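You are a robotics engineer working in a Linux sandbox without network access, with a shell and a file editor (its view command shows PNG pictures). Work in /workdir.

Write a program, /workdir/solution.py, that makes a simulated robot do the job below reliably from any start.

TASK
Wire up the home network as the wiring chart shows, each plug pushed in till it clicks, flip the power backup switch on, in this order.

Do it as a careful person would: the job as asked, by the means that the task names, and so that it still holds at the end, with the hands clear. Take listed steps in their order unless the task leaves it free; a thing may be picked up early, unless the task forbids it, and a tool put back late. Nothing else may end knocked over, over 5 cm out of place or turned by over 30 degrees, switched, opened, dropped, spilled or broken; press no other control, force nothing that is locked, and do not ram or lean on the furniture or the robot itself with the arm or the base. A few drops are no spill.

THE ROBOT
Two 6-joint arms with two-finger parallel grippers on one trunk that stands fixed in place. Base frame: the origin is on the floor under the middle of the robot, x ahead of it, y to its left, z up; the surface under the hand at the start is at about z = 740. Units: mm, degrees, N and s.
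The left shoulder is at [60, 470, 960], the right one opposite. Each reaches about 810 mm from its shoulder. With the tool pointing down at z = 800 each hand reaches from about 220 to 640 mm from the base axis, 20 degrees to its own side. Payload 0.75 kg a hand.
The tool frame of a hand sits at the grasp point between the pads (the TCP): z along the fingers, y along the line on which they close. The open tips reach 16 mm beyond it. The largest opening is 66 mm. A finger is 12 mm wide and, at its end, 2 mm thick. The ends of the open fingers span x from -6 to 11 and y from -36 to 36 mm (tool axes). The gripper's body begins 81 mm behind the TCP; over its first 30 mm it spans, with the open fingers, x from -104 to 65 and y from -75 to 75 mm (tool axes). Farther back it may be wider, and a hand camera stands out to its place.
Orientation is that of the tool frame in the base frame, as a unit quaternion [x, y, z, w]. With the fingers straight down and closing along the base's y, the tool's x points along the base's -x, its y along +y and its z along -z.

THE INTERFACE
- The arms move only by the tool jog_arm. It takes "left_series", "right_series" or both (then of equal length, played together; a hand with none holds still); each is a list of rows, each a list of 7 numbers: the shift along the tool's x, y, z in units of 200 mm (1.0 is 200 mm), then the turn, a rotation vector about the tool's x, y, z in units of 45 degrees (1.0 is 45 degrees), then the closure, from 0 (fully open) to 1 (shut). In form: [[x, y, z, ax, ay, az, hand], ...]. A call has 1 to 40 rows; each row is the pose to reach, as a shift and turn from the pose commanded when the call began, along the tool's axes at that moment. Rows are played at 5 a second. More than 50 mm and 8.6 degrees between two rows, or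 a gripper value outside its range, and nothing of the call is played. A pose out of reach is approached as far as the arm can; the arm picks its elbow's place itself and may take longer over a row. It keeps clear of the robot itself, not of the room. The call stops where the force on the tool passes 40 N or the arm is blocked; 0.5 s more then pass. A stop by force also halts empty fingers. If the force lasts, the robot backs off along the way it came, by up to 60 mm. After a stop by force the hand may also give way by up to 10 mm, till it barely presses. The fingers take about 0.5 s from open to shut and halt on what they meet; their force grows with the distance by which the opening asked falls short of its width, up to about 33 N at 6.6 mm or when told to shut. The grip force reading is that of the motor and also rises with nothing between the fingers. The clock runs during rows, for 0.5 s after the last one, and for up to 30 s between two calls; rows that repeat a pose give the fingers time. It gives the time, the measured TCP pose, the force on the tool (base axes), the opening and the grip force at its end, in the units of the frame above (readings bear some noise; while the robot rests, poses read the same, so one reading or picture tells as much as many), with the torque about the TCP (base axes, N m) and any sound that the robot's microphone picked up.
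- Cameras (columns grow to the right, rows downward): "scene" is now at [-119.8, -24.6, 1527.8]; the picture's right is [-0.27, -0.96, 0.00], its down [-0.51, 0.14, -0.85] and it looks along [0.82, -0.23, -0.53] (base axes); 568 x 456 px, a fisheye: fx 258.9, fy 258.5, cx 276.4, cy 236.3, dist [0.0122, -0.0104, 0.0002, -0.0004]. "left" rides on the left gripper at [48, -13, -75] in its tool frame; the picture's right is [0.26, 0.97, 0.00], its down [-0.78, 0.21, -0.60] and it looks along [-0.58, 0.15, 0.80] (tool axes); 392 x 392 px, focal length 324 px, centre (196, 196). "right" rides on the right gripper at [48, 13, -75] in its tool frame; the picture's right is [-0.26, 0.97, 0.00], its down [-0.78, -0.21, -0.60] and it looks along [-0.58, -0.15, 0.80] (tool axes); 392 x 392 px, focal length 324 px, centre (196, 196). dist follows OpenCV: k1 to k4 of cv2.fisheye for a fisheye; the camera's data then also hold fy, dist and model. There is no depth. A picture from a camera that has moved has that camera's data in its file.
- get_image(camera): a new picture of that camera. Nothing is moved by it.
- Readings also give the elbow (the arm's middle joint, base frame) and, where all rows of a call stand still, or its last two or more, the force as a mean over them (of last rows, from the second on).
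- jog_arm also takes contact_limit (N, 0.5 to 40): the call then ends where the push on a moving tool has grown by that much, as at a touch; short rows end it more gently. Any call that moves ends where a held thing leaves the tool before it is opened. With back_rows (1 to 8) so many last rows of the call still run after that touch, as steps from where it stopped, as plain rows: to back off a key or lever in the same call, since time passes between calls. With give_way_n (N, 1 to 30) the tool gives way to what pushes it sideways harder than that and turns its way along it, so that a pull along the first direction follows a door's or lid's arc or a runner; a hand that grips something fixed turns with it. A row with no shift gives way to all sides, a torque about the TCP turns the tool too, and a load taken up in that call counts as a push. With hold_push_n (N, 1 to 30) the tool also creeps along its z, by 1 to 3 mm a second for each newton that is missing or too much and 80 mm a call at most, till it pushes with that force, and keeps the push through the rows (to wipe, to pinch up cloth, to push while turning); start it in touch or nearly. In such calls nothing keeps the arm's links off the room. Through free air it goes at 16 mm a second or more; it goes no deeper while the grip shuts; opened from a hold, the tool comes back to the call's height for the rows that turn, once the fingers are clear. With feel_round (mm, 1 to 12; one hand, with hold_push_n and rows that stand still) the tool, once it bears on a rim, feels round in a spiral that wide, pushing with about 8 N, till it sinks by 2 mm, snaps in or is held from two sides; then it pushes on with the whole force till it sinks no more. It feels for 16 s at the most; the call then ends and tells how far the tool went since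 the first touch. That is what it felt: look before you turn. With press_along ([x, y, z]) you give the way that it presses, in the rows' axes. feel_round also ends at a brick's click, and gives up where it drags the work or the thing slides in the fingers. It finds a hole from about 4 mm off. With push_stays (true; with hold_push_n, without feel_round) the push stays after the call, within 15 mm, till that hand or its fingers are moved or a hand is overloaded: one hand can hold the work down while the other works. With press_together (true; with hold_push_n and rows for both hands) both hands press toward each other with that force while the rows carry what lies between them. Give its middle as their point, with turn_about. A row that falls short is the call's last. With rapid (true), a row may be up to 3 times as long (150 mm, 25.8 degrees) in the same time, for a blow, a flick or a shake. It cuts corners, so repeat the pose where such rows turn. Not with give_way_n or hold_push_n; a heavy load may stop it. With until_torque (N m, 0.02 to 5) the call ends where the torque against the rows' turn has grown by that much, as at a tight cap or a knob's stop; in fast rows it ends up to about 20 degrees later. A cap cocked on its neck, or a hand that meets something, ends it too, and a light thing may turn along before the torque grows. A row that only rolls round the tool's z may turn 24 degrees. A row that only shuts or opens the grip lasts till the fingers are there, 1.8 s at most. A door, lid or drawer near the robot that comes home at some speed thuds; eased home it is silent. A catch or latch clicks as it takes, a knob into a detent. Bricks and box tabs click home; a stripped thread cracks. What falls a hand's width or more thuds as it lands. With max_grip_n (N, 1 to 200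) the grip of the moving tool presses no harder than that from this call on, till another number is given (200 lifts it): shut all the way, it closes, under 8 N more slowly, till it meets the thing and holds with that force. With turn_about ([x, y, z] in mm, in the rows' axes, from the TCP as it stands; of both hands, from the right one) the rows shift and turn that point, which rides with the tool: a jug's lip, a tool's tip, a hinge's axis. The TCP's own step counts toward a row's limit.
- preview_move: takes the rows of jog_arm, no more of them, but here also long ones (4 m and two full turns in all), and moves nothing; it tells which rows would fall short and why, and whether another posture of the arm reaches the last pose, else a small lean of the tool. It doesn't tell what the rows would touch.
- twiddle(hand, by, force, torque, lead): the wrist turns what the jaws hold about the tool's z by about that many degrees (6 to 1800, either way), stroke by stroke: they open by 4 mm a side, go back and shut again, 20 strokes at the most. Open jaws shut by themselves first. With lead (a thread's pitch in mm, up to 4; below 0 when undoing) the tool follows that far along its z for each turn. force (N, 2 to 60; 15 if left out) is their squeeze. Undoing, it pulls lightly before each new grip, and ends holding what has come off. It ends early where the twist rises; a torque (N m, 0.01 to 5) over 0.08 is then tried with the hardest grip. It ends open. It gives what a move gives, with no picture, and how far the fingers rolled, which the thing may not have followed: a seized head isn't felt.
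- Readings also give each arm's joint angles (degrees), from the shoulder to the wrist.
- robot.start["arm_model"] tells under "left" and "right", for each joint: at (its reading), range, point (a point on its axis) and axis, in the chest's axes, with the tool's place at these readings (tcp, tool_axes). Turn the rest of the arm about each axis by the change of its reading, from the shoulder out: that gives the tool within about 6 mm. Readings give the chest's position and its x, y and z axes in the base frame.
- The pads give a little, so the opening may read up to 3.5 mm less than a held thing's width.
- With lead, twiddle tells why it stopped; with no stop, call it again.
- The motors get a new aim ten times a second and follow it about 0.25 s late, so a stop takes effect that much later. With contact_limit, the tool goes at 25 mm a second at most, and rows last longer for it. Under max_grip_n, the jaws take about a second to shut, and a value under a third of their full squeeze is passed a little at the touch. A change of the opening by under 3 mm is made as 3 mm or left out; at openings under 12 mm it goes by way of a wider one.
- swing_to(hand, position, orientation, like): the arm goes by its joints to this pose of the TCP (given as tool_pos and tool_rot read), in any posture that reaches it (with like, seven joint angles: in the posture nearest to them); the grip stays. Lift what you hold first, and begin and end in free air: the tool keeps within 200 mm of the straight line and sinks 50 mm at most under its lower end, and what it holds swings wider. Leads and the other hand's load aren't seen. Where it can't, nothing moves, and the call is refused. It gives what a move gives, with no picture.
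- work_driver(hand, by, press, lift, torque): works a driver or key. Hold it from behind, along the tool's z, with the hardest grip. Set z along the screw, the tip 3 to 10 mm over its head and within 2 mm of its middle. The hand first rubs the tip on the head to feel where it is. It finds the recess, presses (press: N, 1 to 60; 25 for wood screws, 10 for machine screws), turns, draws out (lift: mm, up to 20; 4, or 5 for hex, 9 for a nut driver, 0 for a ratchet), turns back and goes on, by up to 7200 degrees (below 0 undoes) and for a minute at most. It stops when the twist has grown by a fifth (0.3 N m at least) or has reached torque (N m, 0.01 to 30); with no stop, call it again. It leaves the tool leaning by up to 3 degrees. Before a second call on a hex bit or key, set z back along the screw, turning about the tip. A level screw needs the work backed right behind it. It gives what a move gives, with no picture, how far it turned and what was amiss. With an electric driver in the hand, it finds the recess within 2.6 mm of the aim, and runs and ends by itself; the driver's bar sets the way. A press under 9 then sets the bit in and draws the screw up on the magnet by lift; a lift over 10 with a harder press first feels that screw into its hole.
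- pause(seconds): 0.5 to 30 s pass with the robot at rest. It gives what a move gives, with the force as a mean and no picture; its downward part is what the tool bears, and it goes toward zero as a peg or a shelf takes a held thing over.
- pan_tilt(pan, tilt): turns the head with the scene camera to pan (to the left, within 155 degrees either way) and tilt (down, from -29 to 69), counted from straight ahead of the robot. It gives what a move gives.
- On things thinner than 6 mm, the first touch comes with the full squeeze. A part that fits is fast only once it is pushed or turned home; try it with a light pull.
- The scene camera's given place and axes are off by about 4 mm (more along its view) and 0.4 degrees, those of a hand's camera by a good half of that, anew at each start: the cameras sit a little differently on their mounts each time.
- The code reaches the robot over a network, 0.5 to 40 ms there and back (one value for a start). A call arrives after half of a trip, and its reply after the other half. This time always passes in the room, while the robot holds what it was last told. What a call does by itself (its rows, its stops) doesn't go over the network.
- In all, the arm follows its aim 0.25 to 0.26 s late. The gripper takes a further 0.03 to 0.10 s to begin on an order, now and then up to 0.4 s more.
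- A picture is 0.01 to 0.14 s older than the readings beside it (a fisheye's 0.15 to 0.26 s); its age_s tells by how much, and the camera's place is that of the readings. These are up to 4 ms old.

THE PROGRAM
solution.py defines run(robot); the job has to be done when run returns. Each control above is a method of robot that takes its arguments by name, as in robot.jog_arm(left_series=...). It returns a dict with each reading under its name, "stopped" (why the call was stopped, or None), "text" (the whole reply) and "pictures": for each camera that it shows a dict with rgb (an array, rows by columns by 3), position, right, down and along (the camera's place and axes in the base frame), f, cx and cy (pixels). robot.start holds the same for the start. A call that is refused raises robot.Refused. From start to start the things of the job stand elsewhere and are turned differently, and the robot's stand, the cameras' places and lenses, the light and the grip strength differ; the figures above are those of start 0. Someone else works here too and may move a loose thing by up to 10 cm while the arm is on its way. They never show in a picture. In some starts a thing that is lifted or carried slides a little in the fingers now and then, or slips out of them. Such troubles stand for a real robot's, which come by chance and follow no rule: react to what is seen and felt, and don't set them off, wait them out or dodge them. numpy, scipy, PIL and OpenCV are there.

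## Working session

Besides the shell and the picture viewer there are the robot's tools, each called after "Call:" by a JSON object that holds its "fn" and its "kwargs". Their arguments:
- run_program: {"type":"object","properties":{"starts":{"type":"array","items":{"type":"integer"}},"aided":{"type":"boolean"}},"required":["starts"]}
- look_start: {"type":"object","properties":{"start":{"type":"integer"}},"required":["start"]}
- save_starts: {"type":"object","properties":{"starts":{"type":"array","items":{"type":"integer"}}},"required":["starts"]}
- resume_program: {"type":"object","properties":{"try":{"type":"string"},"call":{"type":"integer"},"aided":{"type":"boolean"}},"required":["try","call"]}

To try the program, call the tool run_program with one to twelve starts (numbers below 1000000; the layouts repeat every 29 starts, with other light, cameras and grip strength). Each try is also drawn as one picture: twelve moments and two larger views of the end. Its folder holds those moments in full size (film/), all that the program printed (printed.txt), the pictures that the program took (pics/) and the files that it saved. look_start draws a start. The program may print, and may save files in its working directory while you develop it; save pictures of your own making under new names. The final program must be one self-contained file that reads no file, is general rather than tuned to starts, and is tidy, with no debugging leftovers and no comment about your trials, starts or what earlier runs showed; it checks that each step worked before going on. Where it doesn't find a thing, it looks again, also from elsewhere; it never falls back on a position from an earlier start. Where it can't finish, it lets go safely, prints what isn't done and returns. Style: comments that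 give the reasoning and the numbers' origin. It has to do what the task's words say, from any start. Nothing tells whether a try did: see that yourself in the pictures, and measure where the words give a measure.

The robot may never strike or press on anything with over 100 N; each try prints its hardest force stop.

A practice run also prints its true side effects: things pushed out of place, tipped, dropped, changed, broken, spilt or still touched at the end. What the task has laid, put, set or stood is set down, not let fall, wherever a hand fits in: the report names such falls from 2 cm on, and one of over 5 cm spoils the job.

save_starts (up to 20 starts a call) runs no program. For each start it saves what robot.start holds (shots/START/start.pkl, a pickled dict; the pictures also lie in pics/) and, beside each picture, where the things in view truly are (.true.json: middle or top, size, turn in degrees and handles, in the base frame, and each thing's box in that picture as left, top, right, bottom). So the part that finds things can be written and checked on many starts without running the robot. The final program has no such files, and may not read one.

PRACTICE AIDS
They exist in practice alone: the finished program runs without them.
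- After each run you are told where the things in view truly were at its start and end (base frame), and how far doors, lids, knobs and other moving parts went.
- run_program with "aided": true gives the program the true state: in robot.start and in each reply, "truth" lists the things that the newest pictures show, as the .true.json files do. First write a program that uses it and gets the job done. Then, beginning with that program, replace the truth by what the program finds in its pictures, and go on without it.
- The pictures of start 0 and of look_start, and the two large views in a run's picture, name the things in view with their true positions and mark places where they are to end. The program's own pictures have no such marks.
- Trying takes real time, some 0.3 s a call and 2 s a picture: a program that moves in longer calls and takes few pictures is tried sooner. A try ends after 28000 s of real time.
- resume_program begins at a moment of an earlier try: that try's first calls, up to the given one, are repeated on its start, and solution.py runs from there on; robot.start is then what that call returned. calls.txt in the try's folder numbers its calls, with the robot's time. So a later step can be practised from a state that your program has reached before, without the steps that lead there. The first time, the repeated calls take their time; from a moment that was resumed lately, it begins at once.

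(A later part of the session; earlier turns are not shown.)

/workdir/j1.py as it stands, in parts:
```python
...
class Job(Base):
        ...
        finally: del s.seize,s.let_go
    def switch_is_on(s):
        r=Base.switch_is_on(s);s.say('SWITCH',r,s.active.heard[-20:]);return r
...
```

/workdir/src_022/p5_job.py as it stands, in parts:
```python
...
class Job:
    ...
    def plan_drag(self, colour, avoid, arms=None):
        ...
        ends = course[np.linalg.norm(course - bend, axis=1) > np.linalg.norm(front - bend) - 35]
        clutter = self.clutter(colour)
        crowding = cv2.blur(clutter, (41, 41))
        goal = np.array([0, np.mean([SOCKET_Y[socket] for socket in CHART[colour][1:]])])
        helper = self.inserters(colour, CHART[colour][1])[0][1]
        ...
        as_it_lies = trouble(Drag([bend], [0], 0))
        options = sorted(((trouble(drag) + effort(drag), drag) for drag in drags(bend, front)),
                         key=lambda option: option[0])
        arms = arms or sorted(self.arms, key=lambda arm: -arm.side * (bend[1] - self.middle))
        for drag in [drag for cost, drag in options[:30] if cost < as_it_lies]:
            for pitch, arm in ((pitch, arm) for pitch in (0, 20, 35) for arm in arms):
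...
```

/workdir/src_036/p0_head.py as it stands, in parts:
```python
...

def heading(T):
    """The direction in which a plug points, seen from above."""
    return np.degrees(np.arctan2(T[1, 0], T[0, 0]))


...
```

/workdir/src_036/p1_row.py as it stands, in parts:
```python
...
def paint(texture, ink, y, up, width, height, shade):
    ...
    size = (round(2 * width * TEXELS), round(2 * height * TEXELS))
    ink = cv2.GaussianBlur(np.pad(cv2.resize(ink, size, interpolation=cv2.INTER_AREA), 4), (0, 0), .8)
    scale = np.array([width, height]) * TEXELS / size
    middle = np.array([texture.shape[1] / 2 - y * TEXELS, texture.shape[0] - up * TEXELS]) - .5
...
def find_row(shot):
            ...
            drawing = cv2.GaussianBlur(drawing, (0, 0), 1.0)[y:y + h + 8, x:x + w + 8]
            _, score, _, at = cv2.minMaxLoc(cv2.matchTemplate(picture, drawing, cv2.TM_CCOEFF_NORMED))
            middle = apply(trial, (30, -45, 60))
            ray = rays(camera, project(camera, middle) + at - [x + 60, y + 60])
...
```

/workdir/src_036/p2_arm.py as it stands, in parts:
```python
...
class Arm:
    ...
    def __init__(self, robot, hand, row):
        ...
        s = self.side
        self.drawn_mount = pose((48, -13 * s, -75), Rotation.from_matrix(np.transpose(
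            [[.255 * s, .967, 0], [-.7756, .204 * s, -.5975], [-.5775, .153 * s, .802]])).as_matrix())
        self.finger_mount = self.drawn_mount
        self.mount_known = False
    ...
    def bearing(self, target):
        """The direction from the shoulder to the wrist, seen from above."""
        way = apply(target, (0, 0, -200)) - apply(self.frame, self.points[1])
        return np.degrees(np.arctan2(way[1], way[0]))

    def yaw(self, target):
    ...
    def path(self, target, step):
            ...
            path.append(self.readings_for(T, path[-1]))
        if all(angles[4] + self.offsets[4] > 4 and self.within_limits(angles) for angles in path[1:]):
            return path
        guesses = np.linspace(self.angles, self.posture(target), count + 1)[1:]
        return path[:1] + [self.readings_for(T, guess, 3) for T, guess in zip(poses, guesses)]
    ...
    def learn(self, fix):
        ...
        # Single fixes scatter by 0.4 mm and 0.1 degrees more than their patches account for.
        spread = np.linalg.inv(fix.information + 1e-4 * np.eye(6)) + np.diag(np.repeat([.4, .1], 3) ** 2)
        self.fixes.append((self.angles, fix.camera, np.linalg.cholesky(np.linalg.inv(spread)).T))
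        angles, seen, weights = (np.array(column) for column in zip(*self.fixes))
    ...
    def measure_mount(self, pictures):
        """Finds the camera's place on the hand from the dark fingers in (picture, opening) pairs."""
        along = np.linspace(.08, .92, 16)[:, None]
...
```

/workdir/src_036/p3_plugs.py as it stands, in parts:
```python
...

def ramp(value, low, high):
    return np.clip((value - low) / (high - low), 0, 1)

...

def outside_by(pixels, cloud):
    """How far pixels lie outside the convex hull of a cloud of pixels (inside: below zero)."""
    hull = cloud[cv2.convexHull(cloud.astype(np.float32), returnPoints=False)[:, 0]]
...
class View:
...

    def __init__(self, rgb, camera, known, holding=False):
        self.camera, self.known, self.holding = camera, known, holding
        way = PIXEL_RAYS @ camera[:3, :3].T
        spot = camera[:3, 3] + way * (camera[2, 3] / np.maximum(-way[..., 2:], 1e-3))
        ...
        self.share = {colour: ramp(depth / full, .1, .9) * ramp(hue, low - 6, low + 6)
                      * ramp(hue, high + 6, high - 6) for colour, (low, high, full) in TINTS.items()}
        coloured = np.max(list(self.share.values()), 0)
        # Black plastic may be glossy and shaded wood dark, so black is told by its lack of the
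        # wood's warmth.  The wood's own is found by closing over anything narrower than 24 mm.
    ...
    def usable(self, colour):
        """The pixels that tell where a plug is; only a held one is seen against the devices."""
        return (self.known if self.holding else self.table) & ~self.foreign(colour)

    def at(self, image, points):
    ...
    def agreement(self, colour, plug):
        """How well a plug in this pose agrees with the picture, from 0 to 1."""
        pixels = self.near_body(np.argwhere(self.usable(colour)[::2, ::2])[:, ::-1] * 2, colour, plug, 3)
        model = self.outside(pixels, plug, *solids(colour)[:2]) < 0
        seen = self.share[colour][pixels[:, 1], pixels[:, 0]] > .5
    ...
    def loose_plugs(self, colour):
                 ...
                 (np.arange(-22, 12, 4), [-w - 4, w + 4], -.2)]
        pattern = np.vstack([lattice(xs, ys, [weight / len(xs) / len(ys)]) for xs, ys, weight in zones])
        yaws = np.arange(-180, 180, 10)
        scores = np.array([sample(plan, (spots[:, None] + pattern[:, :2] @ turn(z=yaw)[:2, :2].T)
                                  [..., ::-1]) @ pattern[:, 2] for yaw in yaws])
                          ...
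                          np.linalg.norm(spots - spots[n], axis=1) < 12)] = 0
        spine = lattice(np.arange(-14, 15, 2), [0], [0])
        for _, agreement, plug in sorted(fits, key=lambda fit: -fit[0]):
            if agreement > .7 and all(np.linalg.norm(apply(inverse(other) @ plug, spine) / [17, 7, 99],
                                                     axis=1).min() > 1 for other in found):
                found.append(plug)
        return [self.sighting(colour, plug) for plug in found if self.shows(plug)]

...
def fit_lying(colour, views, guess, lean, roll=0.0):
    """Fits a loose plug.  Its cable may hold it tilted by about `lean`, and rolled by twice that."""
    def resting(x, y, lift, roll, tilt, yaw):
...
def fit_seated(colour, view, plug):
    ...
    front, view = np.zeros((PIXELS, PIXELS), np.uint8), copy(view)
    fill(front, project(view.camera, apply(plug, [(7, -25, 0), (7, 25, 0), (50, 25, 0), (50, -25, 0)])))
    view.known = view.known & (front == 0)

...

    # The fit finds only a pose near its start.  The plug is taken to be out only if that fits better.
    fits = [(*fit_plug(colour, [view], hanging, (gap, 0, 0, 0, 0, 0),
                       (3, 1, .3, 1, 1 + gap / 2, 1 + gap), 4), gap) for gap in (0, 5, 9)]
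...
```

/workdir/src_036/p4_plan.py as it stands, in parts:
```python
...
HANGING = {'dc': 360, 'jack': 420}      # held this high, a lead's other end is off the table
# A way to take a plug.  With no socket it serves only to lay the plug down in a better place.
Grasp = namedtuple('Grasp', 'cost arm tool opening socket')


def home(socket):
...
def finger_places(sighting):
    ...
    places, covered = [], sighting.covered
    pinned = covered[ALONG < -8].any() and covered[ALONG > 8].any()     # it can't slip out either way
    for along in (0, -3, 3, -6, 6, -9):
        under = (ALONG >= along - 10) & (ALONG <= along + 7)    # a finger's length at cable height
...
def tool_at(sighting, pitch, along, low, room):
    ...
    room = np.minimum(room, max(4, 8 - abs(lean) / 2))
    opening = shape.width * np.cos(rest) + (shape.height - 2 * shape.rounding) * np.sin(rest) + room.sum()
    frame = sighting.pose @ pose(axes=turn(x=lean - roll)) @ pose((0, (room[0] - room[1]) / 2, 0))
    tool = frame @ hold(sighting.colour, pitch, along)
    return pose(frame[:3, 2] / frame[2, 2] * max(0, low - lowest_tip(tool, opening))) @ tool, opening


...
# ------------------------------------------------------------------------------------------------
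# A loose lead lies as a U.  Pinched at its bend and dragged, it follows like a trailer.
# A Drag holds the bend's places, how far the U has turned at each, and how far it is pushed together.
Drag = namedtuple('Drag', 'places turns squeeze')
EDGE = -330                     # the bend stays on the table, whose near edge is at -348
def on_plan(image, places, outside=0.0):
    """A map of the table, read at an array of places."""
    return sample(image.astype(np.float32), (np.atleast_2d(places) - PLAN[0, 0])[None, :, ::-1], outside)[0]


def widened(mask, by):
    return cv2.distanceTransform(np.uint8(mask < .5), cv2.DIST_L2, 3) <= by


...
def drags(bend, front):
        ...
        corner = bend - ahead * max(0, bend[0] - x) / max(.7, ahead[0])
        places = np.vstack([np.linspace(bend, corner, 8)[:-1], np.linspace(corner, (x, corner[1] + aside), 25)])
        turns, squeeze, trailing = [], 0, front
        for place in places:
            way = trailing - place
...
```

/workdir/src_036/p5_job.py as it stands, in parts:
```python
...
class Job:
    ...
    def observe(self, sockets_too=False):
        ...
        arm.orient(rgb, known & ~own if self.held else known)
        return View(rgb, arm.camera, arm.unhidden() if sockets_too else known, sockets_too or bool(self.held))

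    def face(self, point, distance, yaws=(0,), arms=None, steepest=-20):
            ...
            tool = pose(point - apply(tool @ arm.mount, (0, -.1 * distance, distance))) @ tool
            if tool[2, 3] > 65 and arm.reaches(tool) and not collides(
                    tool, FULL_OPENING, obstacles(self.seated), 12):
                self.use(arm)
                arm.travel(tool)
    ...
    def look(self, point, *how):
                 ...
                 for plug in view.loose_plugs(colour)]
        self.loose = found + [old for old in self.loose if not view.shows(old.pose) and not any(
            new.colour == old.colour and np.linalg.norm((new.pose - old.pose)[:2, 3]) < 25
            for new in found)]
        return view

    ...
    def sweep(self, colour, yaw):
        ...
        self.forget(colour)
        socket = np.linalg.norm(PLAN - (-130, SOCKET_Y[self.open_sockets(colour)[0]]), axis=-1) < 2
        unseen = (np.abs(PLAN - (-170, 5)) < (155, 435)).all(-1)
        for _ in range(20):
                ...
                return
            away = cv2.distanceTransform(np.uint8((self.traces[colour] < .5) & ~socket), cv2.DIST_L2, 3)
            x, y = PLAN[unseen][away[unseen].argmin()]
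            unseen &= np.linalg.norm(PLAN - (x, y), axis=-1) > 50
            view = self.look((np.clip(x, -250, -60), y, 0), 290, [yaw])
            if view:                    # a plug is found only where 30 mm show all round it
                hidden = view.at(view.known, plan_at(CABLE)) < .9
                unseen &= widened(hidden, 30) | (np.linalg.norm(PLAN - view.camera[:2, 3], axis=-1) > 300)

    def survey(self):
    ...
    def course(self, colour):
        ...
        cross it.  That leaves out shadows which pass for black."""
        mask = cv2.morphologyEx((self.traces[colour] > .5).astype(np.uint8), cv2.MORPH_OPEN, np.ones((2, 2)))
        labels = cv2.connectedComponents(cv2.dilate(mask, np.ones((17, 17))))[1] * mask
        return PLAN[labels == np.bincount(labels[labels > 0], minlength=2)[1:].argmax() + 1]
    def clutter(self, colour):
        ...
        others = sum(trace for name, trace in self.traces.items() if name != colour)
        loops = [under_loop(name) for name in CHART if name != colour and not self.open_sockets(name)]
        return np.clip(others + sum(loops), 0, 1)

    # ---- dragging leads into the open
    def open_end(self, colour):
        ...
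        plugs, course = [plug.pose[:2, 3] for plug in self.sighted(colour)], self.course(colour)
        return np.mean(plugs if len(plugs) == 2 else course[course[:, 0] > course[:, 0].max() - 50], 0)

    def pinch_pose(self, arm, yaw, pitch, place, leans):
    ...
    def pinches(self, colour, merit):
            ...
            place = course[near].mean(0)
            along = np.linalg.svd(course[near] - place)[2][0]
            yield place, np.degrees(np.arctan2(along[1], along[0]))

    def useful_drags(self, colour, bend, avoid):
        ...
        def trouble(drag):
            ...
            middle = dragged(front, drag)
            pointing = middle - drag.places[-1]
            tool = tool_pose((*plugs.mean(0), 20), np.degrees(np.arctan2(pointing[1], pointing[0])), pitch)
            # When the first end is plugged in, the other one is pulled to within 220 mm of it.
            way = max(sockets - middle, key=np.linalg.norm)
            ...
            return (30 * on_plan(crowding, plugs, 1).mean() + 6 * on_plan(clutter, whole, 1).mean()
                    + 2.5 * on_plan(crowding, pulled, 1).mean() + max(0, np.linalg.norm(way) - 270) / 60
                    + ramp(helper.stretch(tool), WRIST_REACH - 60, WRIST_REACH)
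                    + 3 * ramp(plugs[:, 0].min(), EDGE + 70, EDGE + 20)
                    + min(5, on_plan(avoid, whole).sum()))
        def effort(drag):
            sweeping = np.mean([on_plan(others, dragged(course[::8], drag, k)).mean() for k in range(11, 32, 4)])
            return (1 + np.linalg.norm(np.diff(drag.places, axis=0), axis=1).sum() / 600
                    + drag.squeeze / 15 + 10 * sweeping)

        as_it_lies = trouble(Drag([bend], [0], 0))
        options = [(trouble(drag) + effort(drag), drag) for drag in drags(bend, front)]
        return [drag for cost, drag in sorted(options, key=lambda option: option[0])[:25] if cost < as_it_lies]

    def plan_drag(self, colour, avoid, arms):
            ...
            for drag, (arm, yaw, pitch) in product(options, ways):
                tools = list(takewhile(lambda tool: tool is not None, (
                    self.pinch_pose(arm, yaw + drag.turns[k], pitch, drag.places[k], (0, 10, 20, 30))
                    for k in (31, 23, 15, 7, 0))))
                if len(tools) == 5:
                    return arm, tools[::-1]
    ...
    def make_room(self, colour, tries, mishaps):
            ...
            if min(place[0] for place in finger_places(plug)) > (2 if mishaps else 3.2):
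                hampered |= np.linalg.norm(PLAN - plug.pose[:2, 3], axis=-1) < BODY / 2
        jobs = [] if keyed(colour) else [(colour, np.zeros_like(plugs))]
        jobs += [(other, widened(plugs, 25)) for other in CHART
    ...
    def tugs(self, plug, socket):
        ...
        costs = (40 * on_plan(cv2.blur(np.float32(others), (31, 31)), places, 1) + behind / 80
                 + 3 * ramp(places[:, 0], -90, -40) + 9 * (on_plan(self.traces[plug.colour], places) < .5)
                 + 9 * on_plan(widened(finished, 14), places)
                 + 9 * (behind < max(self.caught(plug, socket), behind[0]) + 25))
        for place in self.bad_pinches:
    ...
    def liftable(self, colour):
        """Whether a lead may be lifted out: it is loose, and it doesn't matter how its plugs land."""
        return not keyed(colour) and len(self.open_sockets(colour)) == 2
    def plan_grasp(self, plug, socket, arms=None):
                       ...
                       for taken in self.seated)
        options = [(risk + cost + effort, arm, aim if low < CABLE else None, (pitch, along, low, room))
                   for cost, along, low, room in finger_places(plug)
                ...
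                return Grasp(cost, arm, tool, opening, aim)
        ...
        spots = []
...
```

```bash
cd /workdir; cat ed.py; cat > tidy1.py <<'E'
from ed import *
sub(P1,"""    ink = cv2.GaussianBlur(np.pad(cv2.resize(ink, size, interpolation=cv2.INTER_AREA), 4), (0, 0), .8)
""","""    ink = np.pad(cv2.resize(ink, size, interpolation=cv2.INTER_AREA), 4)
    ink = cv2.GaussianBlur(ink, (0, 0), .8)
""")
sub(P1,"""            _, score, _, at = cv2.minMaxLoc(cv2.matchTemplate(picture, drawing, cv2.TM_CCOEFF_NORMED))
""","""            scores = cv2.matchTemplate(picture, drawing, cv2.TM_CCOEFF_NORMED)
            _, score, _, at = cv2.minMaxLoc(scores)
""")
sub(P2,"""        self.drawn_mount = pose((48, -13 * s, -75), Rotation.from_matrix(np.transpose(
            [[.255 * s, .967, 0], [-.7756, .204 * s, -.5975], [-.5775, .153 * s, .802]])).as_matrix())
""","""        lens = [[.255 * s, .967, 0], [-.7756, .204 * s, -.5975], [-.5775, .153 * s, .802]]
        self.drawn_mount = pose((48, -13 * s, -75),
                                Rotation.from_matrix(np.transpose(lens)).as_matrix())
""")
sub(P2,"""        if all(angles[4] + self.offsets[4] > 4 and self.within_limits(angles) for angles in path[1:]):
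""","""        if all(angles[4] + self.offsets[4] > 4 and self.within_limits(angles)
               for angles in path[1:]):
""")
sub(P2,"""        spread = np.linalg.inv(fix.information + 1e-4 * np.eye(6)) + np.diag(np.repeat([.4, .1], 3) ** 2)
""","""        spread = (np.linalg.inv(fix.information + 1e-4 * np.eye(6))
                  + np.diag(np.repeat([.4, .1], 3) ** 2))
""")
sub(P2,"""Finds the camera's place on the hand from the dark fingers in (picture, opening) pairs.""",
"""Finds the camera's place on the hand from the fingers in (picture, opening) pairs.""")
sub(P3,"""                      * ramp(hue, high + 6, high - 6) for colour, (low, high, full) in TINTS.items()}
""","""                      * ramp(hue, high + 6, high - 6)
                      for colour, (low, high, full) in TINTS.items()}
""")
sub(P3,"""        pixels = self.near_body(np.argwhere(self.usable(colour)[::2, ::2])[:, ::-1] * 2, colour, plug, 3)
""","""        pixels = np.argwhere(self.usable(colour)[::2, ::2])[:, ::-1] * 2
        pixels = self.near_body(pixels, colour, plug, 3)
""")
sub(P3,"""        pattern = np.vstack([lattice(xs, ys, [weight / len(xs) / len(ys)]) for xs, ys, weight in zones])
""","""        pattern = np.vstack([lattice(xs, ys, [weight / len(xs) / len(ys)])
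                             for xs, ys, weight in zones])
""")
sub(P3,"""        spine = lattice(np.arange(-14, 15, 2), [0], [0])
        for _, agreement, plug in sorted(fits, key=lambda fit: -fit[0]):
            if agreement > .7 and all(np.linalg.norm(apply(inverse(other) @ plug, spine) / [17, 7, 99],
                                                     axis=1).min() > 1 for other in found):
                found.append(plug)
""","""        for _, agreement, plug in sorted(fits, key=lambda fit: -fit[0]):
            if agreement > .7 and not any(overlap(plug, other) for other in found):
                found.append(plug)
""")
sub(P3,"""def outside_by(pixels, cloud):
""","""def overlap(plug, other):
    \"\"\"Whether a plug's middle line runs through another's body, so that both can't be true.\"\"\"
    line = apply(inverse(other) @ plug, lattice(np.arange(-14, 15, 2), [0], [0]))
    return np.linalg.norm(line / [17, 7, 99], axis=1).min() <= 1


def outside_by(pixels, cloud):
""")
sub(P3,"""Fits a loose plug.  Its cable may hold it tilted by about `lean`, and rolled by twice that.""",
"""Fits a loose plug, which its cable may tilt by about `lean` and roll by twice that.""")
sub(P3,"""    fill(front, project(view.camera, apply(plug, [(7, -25, 0), (7, 25, 0), (50, 25, 0), (50, -25, 0)])))
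""","""    corners = apply(plug, [(7, -25, 0), (7, 25, 0), (50, 25, 0), (50, -25, 0)])
    fill(front, project(view.camera, corners))
""")
sub(P3,"""    # The fit finds only a pose near its start.  The plug is taken to be out only if that fits better.
""","""    # A fit finds only a pose near its guess.  The plug counts as out only if that fits better.
""")
sub(P4,"""    pinned = covered[ALONG < -8].any() and covered[ALONG > 8].any()     # it can't slip out either way
""","""    # With cables over both of its ends, a plug can't slip out either way.
    pinned = covered[ALONG < -8].any() and covered[ALONG > 8].any()
""")
sub(P4,"""    opening = shape.width * np.cos(rest) + (shape.height - 2 * shape.rounding) * np.sin(rest) + room.sum()
""","""    width = shape.width * np.cos(rest) + (shape.height - 2 * shape.rounding) * np.sin(rest)
    opening = width + room.sum()
""")
sub(P4,"""    return pose(frame[:3, 2] / frame[2, 2] * max(0, low - lowest_tip(tool, opening))) @ tool, opening
""","""    lift = max(0, low - lowest_tip(tool, opening))
    return pose(frame[:3, 2] / frame[2, 2] * lift) @ tool, opening
""")
sub(P4,"""# A loose lead lies as a U.  Pinched at its bend and dragged, it follows like a trailer.
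# A Drag holds the bend's places, how far the U has turned at each, and how far it is pushed together.
""","""# A loose lead lies as a U.  Pinched at its bend and dragged, it follows like a trailer.  A Drag
# holds the bend's places, how far the U has turned at each, and how far it is pushed together.
""")
sub(P4,"""    return sample(image.astype(np.float32), (np.atleast_2d(places) - PLAN[0, 0])[None, :, ::-1], outside)[0]
""","""    cells = np.atleast_2d(places) - PLAN[0, 0]
    return sample(image.astype(np.float32), cells[None, :, ::-1], outside)[0]
""")
sub(P4,"""        places = np.vstack([np.linspace(bend, corner, 8)[:-1], np.linspace(corner, (x, corner[1] + aside), 25)])
""","""        places = np.vstack([np.linspace(bend, corner, 8)[:-1],
                            np.linspace(corner, (x, corner[1] + aside), 25)])
""")
sub(P5,"""        return View(rgb, arm.camera, arm.unhidden() if sockets_too else known, sockets_too or bool(self.held))
""","""        if sockets_too:
            return View(rgb, arm.camera, arm.unhidden(), raised=True)
        return View(rgb, arm.camera, known, raised=bool(self.held))
""")
sub(P3,"""    def __init__(self, rgb, camera, known, holding=False):
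        self.camera, self.known, self.holding = camera, known, holding
""","""    def __init__(self, rgb, camera, known, raised):
        self.camera, self.known, self.raised = camera, known, raised
""")
sub(P3,"""        \"\"\"The pixels that tell where a plug is; only a held one is seen against the devices.\"\"\"
        return (self.known if self.holding else self.table) & ~self.foreign(colour)
""","""        \"\"\"The pixels that tell where a plug is; only a raised one is seen against the devices.\"\"\"
        return (self.known if self.raised else self.table) & ~self.foreign(colour)
""")
sub(P5,"""            away = cv2.distanceTransform(np.uint8((self.traces[colour] < .5) & ~socket), cv2.DIST_L2, 3)
""","""            away = distance_to((self.traces[colour] >= .5) | socket)
""")
sub(P4,"""def widened(mask, by):
    return cv2.distanceTransform(np.uint8(mask < .5), cv2.DIST_L2, 3) <= by
""","""def distance_to(mask):
    return cv2.distanceTransform(np.uint8(mask < .5), cv2.DIST_L2, 3)


def widened(mask, by):
    return distance_to(mask) <= by


def around(place, radius):
    \"\"\"A map of the table that marks all within a radius of a place.\"\"\"
    return np.linalg.norm(PLAN - place, axis=-1) < radius
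""")
sub(P5,"""        socket = np.linalg.norm(PLAN - (-130, SOCKET_Y[self.open_sockets(colour)[0]]), axis=-1) < 2
""","""        socket = around((-130, SOCKET_Y[self.open_sockets(colour)[0]]), 2)
""")
sub(P5,"""            unseen &= np.linalg.norm(PLAN - (x, y), axis=-1) > 50
""","""            unseen &= ~around((x, y), 50)
""")
sub(P5,"""                unseen &= widened(hidden, 30) | (np.linalg.norm(PLAN - view.camera[:2, 3], axis=-1) > 300)
""","""                unseen &= widened(hidden, 30) | ~around(view.camera[:2, 3], 300)
""")
sub(P5,"""                hampered |= np.linalg.norm(PLAN - plug.pose[:2, 3], axis=-1) < BODY / 2
""","""                hampered |= around(plug.pose[:2, 3], BODY / 2)
""")
sub(P5,"""        mask = cv2.morphologyEx((self.traces[colour] > .5).astype(np.uint8), cv2.MORPH_OPEN, np.ones((2, 2)))
""","""        mask = cv2.morphologyEx(np.uint8(self.traces[colour] > .5), cv2.MORPH_OPEN, np.ones((2, 2)))
""")
sub(P5,"""        loops = [under_loop(name) for name in CHART if name != colour and not self.open_sockets(name)]
""","""        loops = [under_loop(name) for name in CHART
                 if name != colour and not self.open_sockets(name)]
""")
sub(P5,"""        return np.mean(plugs if len(plugs) == 2 else course[course[:, 0] > course[:, 0].max() - 50], 0)
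""","""        if len(plugs) != 2:             # an untouched lead has them toward the row
            plugs = course[course[:, 0] > course[:, 0].max() - 50]
        return np.mean(plugs, 0)
""")
sub(P5,"""            pointing = middle - drag.places[-1]
            tool = tool_pose((*plugs.mean(0), 20), np.degrees(np.arctan2(pointing[1], pointing[0])), pitch)
""","""            tool = tool_pose((*plugs.mean(0), 20), direction_of(middle - drag.places[-1]), pitch)
""")
sub(P0,"""def heading(T):
    \"\"\"The direction in which a plug points, seen from above.\"\"\"
    return np.degrees(np.arctan2(T[1, 0], T[0, 0]))
""","""def direction_of(way):
    \"\"\"The direction of a vector, seen from above.\"\"\"
    return np.degrees(np.arctan2(way[1], way[0]))


def heading(T):
    \"\"\"The direction in which a plug points.\"\"\"
    return direction_of(T[:3, 0])
""")
sub(P2,"""        way = apply(target, (0, 0, -200)) - apply(self.frame, self.points[1])
        return np.degrees(np.arctan2(way[1], way[0]))
""","""        return direction_of(apply(target, (0, 0, -200)) - apply(self.frame, self.points[1]))
""")
sub(P5,"""            along = np.linalg.svd(course[near] - place)[2][0]
            yield place, np.degrees(np.arctan2(along[1], along[0]))
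""","""            yield place, direction_of(np.linalg.svd(course[near] - place)[2][0])
""")
sub(P5,"""            natural = np.degrees(np.arctan2(y - bend[1], x - bend[0]))
""","""            natural = direction_of((x - bend[0], y - bend[1]))
""")
sub(P5,"""                    + 2.5 * on_plan(crowding, pulled, 1).mean() + max(0, np.linalg.norm(way) - 270) / 60
""","""                    + 2.5 * on_plan(crowding, pulled, 1).mean()
                    + max(0, np.linalg.norm(way) - 270) / 60
""")
sub(P5,"""            sweeping = np.mean([on_plan(others, dragged(course[::8], drag, k)).mean() for k in range(11, 32, 4)])
""","""            sweeping = np.mean([on_plan(others, dragged(course[::8], drag, k)).mean()
                                for k in range(11, 32, 4)])
""")
sub(P5,"""        options = [(trouble(drag) + effort(drag), drag) for drag in drags(bend, front)]
        return [drag for cost, drag in sorted(options, key=lambda option: option[0])[:25] if cost < as_it_lies]
""","""        options = sorted(((trouble(drag) + effort(drag), drag) for drag in drags(bend, front)),
                         key=lambda option: option[0])
        return [drag for cost, drag in options[:25] if cost < as_it_lies]
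""")
sub(P5,"""                tools = list(takewhile(lambda tool: tool is not None, (
                    self.pinch_pose(arm, yaw + drag.turns[k], pitch, drag.places[k], (0, 10, 20, 30))
                    for k in (31, 23, 15, 7, 0))))
""","""                tools = (self.pinch_pose(arm, yaw + drag.turns[k], pitch, drag.places[k],
                                         (0, 10, 20, 30)) for k in (31, 23, 15, 7, 0))
                tools = list(takewhile(lambda tool: tool is not None, tools))
""")
sub(P5,"""                 + 3 * ramp(places[:, 0], -90, -40) + 9 * (on_plan(self.traces[plug.colour], places) < .5)
""","""                 + 3 * ramp(places[:, 0], -90, -40)
                 + 9 * (on_plan(self.traces[plug.colour], places) < .5)
""")
sub(P5,"""Whether a lead may be lifted out: it is loose, and it doesn't matter how its plugs land.""",
"""Whether a lead may be lifted out: it is loose, and its plugs have no upper side.""")
sub(P5,"""        options = [(risk + cost + effort, arm, aim if low < CABLE else None, (pitch, along, low, room))
                   for cost, along, low, room in finger_places(plug)
""","""        # A plug that is gripped only by its top is not held well enough to be pushed in.
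        options = [(risk + cost + effort, arm, aim if low < CABLE else None,
                    (pitch, along, low, room))
                   for cost, along, low, room in finger_places(plug)
""")
sub(P5,"""                    and arm.reaches(tool) and arm.reaches(pose((0, 0, 30)) @ tool, WRIST_REACH + 5)):
""","""                    and arm.reaches(tool)
                    and arm.reaches(pose((0, 0, 30)) @ tool, WRIST_REACH + 5)):
""")
sub(P5,"""Brings a hand over a pose.  It comes shut, so no raised cable gets between the fingers.""",
"""Brings a hand over a pose, shut, so that no raised cable gets between the fingers.""")
sub(P5,"""                arm.nudge(difference(pose(up * above) @ grasp.tool, arm.tool) * [.5, .5, 1, .5, .5, .5])
""","""                off = difference(pose(up * above) @ grasp.tool, arm.tool)
                arm.nudge(off * [.5, .5, 1, .5, .5, .5])
""")
sub(P5,"""        mess = cv2.blur(self.clutter(colour), (39, 61)) + 2 * cv2.blur(self.clutter(colour), (23, 41))
""","""        clutter = self.clutter(colour)
        mess = cv2.blur(clutter, (39, 61)) + 2 * cv2.blur(clutter, (23, 41))
""")
sub(P5,"""        for x, y in lattice(np.arange(-280, -75, 10), np.arange(-400, 400, 8), [0])[:, :2].astype(int):
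""","""        for x, y in product(range(-280, -75, 10), range(-400, 400, 8)):
""")
sub(P5,"""            if (arm.stretch(spot @ grip) < WRIST_REACH and any(
                    other.stretch(spot @ hold(colour, pitch)) < WRIST_REACH - 20 for _, other, pitch in ways)
                    and arm.reaches(spot @ grip)):
""","""            if (arm.stretch(spot @ grip) < WRIST_REACH
                    and any(other.stretch(spot @ hold(colour, pitch)) < WRIST_REACH - 20
                            for _, other, pitch in ways)
                    and arm.reaches(spot @ grip)):
""")
sub(P5,"""One try at the socket with the tip set off by (y, z).  Returns how it ended, and where.""",
"""One push at the socket, the tip set off by (y, z).  Returns how it ended, and where.""")
sub(P5,"""            if not arm.nudge(np.r_[3.5 if off[0] < -8 else 1.5 if off[0] < -2.2 else .6, -.4 * off[1:]]):
""","""            ahead = 3.5 if off[0] < -8 else 1.5 if off[0] < -2.2 else .6
            if not arm.nudge(np.r_[ahead, -.4 * off[1:]]):
""")
sub(P5,"""        return 'home' if clicked else 'missed' if now[0] < 2.4 else 'stuck', now[1:] if landed is None else landed
""","""        ending = 'home' if clicked else 'missed' if now[0] < 2.4 else 'stuck'
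        return ending, now[1:] if landed is None else landed
""")
sub(P5,"""        found = any(np.linalg.norm((new.pose - plug.pose)[:2, 3]) < 25 for new in self.sighted(plug.colour))
""","""        found = any(same_plug(new, plug) for new in self.loose)
""")
sub(P5,"""        self.loose = found + [old for old in self.loose if not view.shows(old.pose) and not any(
            new.colour == old.colour and np.linalg.norm((new.pose - old.pose)[:2, 3]) < 25
            for new in found)]
""","""        self.loose = found + [old for old in self.loose if not view.shows(old.pose)
                              and not any(same_plug(new, old) for new in found)]
""")
sub(P3,"""def ramp(value, low, high):
""","""def same_plug(one, other):
    \"\"\"Whether two Sightings are of one colour and less than a plug's length apart.\"\"\"
    return one.colour == other.colour and np.linalg.norm((one.pose - other.pose)[:2, 3]) < 25


def ramp(value, low, high):
""")
sub(P5,"""        slack = SLACK * np.sign(arm.readings_for(pose((3, 0, 0)) @ arm.tool, arm.angles) - arm.angles)
""","""        ahead = arm.readings_for(pose((3, 0, 0)) @ arm.tool, arm.angles)
        slack = SLACK * np.sign(ahead - arm.angles)
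""")
sub(P5,"""        pixels = project(arm.camera, lattice(np.arange(58, 74, .25), np.arange(154, 166, .25), [75]))
""","""        far_end = lattice(np.arange(58, 74, .25), np.arange(154, 166, .25), [75])
        pixels = project(arm.camera, far_end)
""")
sub(P5,"""        off, on = np.linalg.norm(project(arm.camera, [MARK_OFF, MARK_ON]) - weight @ pixels / weight.sum(), axis=1)
""","""        mark = weight @ pixels / weight.sum()
        off, on = np.linalg.norm(project(arm.camera, [MARK_OFF, MARK_ON]) - mark, axis=1)
""")
sub(P5,"""                if not arm.nudge(np.r_[step[:2], -1, step[3:]]) or arm.heard.count('click') > clicks:
                    break
""","""                step[2] = -1
                if not arm.nudge(step) or arm.heard.count('click') > clicks:
                    break
""")
sub(P5,"""    undone = [f'{colour} lead to {device} {label}' for colour in CHART
              for device, label in job.open_sockets(colour)] + ['power backup switch'] * (not job.switched)
    print('Not done: ' + ', '.join(undone) if undone else 'All leads are plugged in and the switch is on.')
""","""    undone = [f'{colour} lead to {device} {label}' for colour in CHART
              for device, label in job.open_sockets(colour)]
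    if not job.switched:
        undone.append('power backup switch')
    print('Not done: ' + ', '.join(undone) if undone else 'All is wired, and the switch is on.')
""")
E
python tidy1.py; for f in src/p*.py; do awk -v f=$(basename $f) 'length>100{print f":"FNR":"$0}' $f; done; grep -n "around" src/*.py
```

```text
def sub(f,a,b):
    s=open(f).read();assert s.count(a)==1,(f,a,s.count(a));open(f,'w').write(s.replace(a,b))
def between(f,a,b,new):
    s=open(f).read();i=s.index(a);j=s.index(b,i);open(f,'w').write(s[:i]+new+s[j:])
P0,P1,P2,P3,P4,P5=['src/'+n+'.py' for n in 'p0_head p1_row p2_arm p3_plugs p4_plan p5_job'.split()]
src/p1_row.py:169:    """Correlates small patches of the drawing with the picture, up to `reach` pixels around."""
src/p1_row.py:189:def best_matches(patches, around, radius, least):
src/p1_row.py:195:        off = ((dx - around[0]) ** 2 + (dy - around[1]) ** 2) / radius ** 2
src/p3_plugs.py:52:    around = np.linspace(0, 2 * np.pi, 24, endpoint=False)
src/p3_plugs.py:53:    sleeve = [np.c_[x + 0 * around, radius * np.cos(around), radius * np.sin(around)]
src/p3_plugs.py:109:        around = cv2.morphologyEx(cv2.blur(warmth * (known & (coloured < .3)), (3, 3)),
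src/p3_plugs.py:111:        self.share['black'] = (ramp(warmth / np.maximum(around, .05), .85, -.05)
src/p3_plugs.py:147:        """The pixels around a plug's body; the far end of the sleeve, where the cable goes on,
src/p4_plan.py:135:def around(place, radius):
src/p5_job.py:108:        """Looks down on a point and notes what lies around it.  Returns the View, or None."""
src/p5_job.py:148:        socket = around((-130, SOCKET_Y[self.open_sockets(colour)[0]]), 2)
src/p5_job.py:155:            unseen &= ~around((x, y), 50)
src/p5_job.py:159:                unseen &= widened(hidden, 30) | ~around(view.camera[:2, 3], 300)
src/p5_job.py:328:                hampered |= around(plug.pose[:2, 3], BODY / 2)
```

```bash
cd /workdir; cat > tidy2.py <<'E'
from ed import *
sub(P4,"def around(place, radius):","def circle(place, radius):")
sub(P5,"socket = around((-130","socket = circle((-130")
sub(P5,"~around((x, y), 50)","~circle((x, y), 50)")
sub(P5,"~around(view.camera","~circle(view.camera")
sub(P5,"|= around(plug.pose","|= circle(plug.pose")
sub(P4,"""# A way to take a plug.  With no socket it serves only to lay the plug down in a better place.
""","""# A way to take a plug.  With no socket it serves only to lay the plug down in a better place.
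# Costs, here and below, only rank choices.  Their yardstick: laying a plug down and taking it
# again costs 2, a grip by its top alone 3, and one that is likely to catch a cable 6.
""")
sub('j1.py',"""    def switch_is_on(s):""","""    def withdraw(s):
        if s.switched and 'truth' in s.robot.start: s.say('FINAL');s.inspect()
        Base.withdraw(s)
    def switch_is_on(s):""")
E
python tidy2.py; ./build.sh j1.py; python -c "import core"; grep -l "slipped\|shifted" runs/03[3-6]*/trace.txt; cat tr.py
```

```text
runs/034_start10/trace.txt
import sys,glob,re
# compact trace: one line per TAKE; -a shows all, else only the troubled ones
allf='-a' in sys.argv
for pat in [a for a in sys.argv[1:] if a!='-a']:
  for d in sorted(glob.glob(f'/workdir/runs/{pat}*'),key=lambda d:int(d.split('start')[-1])):
    if '_start' in pat and not d.endswith(pat): continue
    try: L=open(d+'/trace.txt').read().splitlines()
    except OSError: continue
    rows=[]
    for l in L:
        l=re.sub(r'\s+',' ',l).replace('[ ','[').replace('. ',' ').replace('.]',']');k,_,r=l.partition(' ')
        if r.startswith('TAKE'): rows.append(k+re.sub(r' cost \S+','',r[4:]))
        elif r.startswith(('SWEEP','CHECK','SWITCH','DRAG')): rows.append(k+' '+r)
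        elif r.startswith('found'): rows[-1]+=' n=%d'%r.count('(')
        elif r.startswith('lies'): rows[-1]+=' '+r.split(' err')[0][5:]
        elif r.startswith('push'): rows[-1]+=' '+{'home':'H','missed':'m','stuck':'s','blocked':'b'}[r.split()[1]]
        elif r.startswith('SETBACK'): rows[-1]+=' !'+r[12:40]
        elif r.startswith('lay'): rows[-1]+=' '+r
    print(d.split('/')[-1],L[-1].split()[0],'H',sum(' H' in r for r in rows),'m',sum(r.count(' m ') for r in rows),'b',sum(r.count(' b ') for r in rows))
    for r in rows:
        if allf or not (re.search(r'\]( b)*( m)?( b)* H$',r) or 'SWEEP 0 n=12' in r or r.endswith(' ok')): print('  ',r)
```

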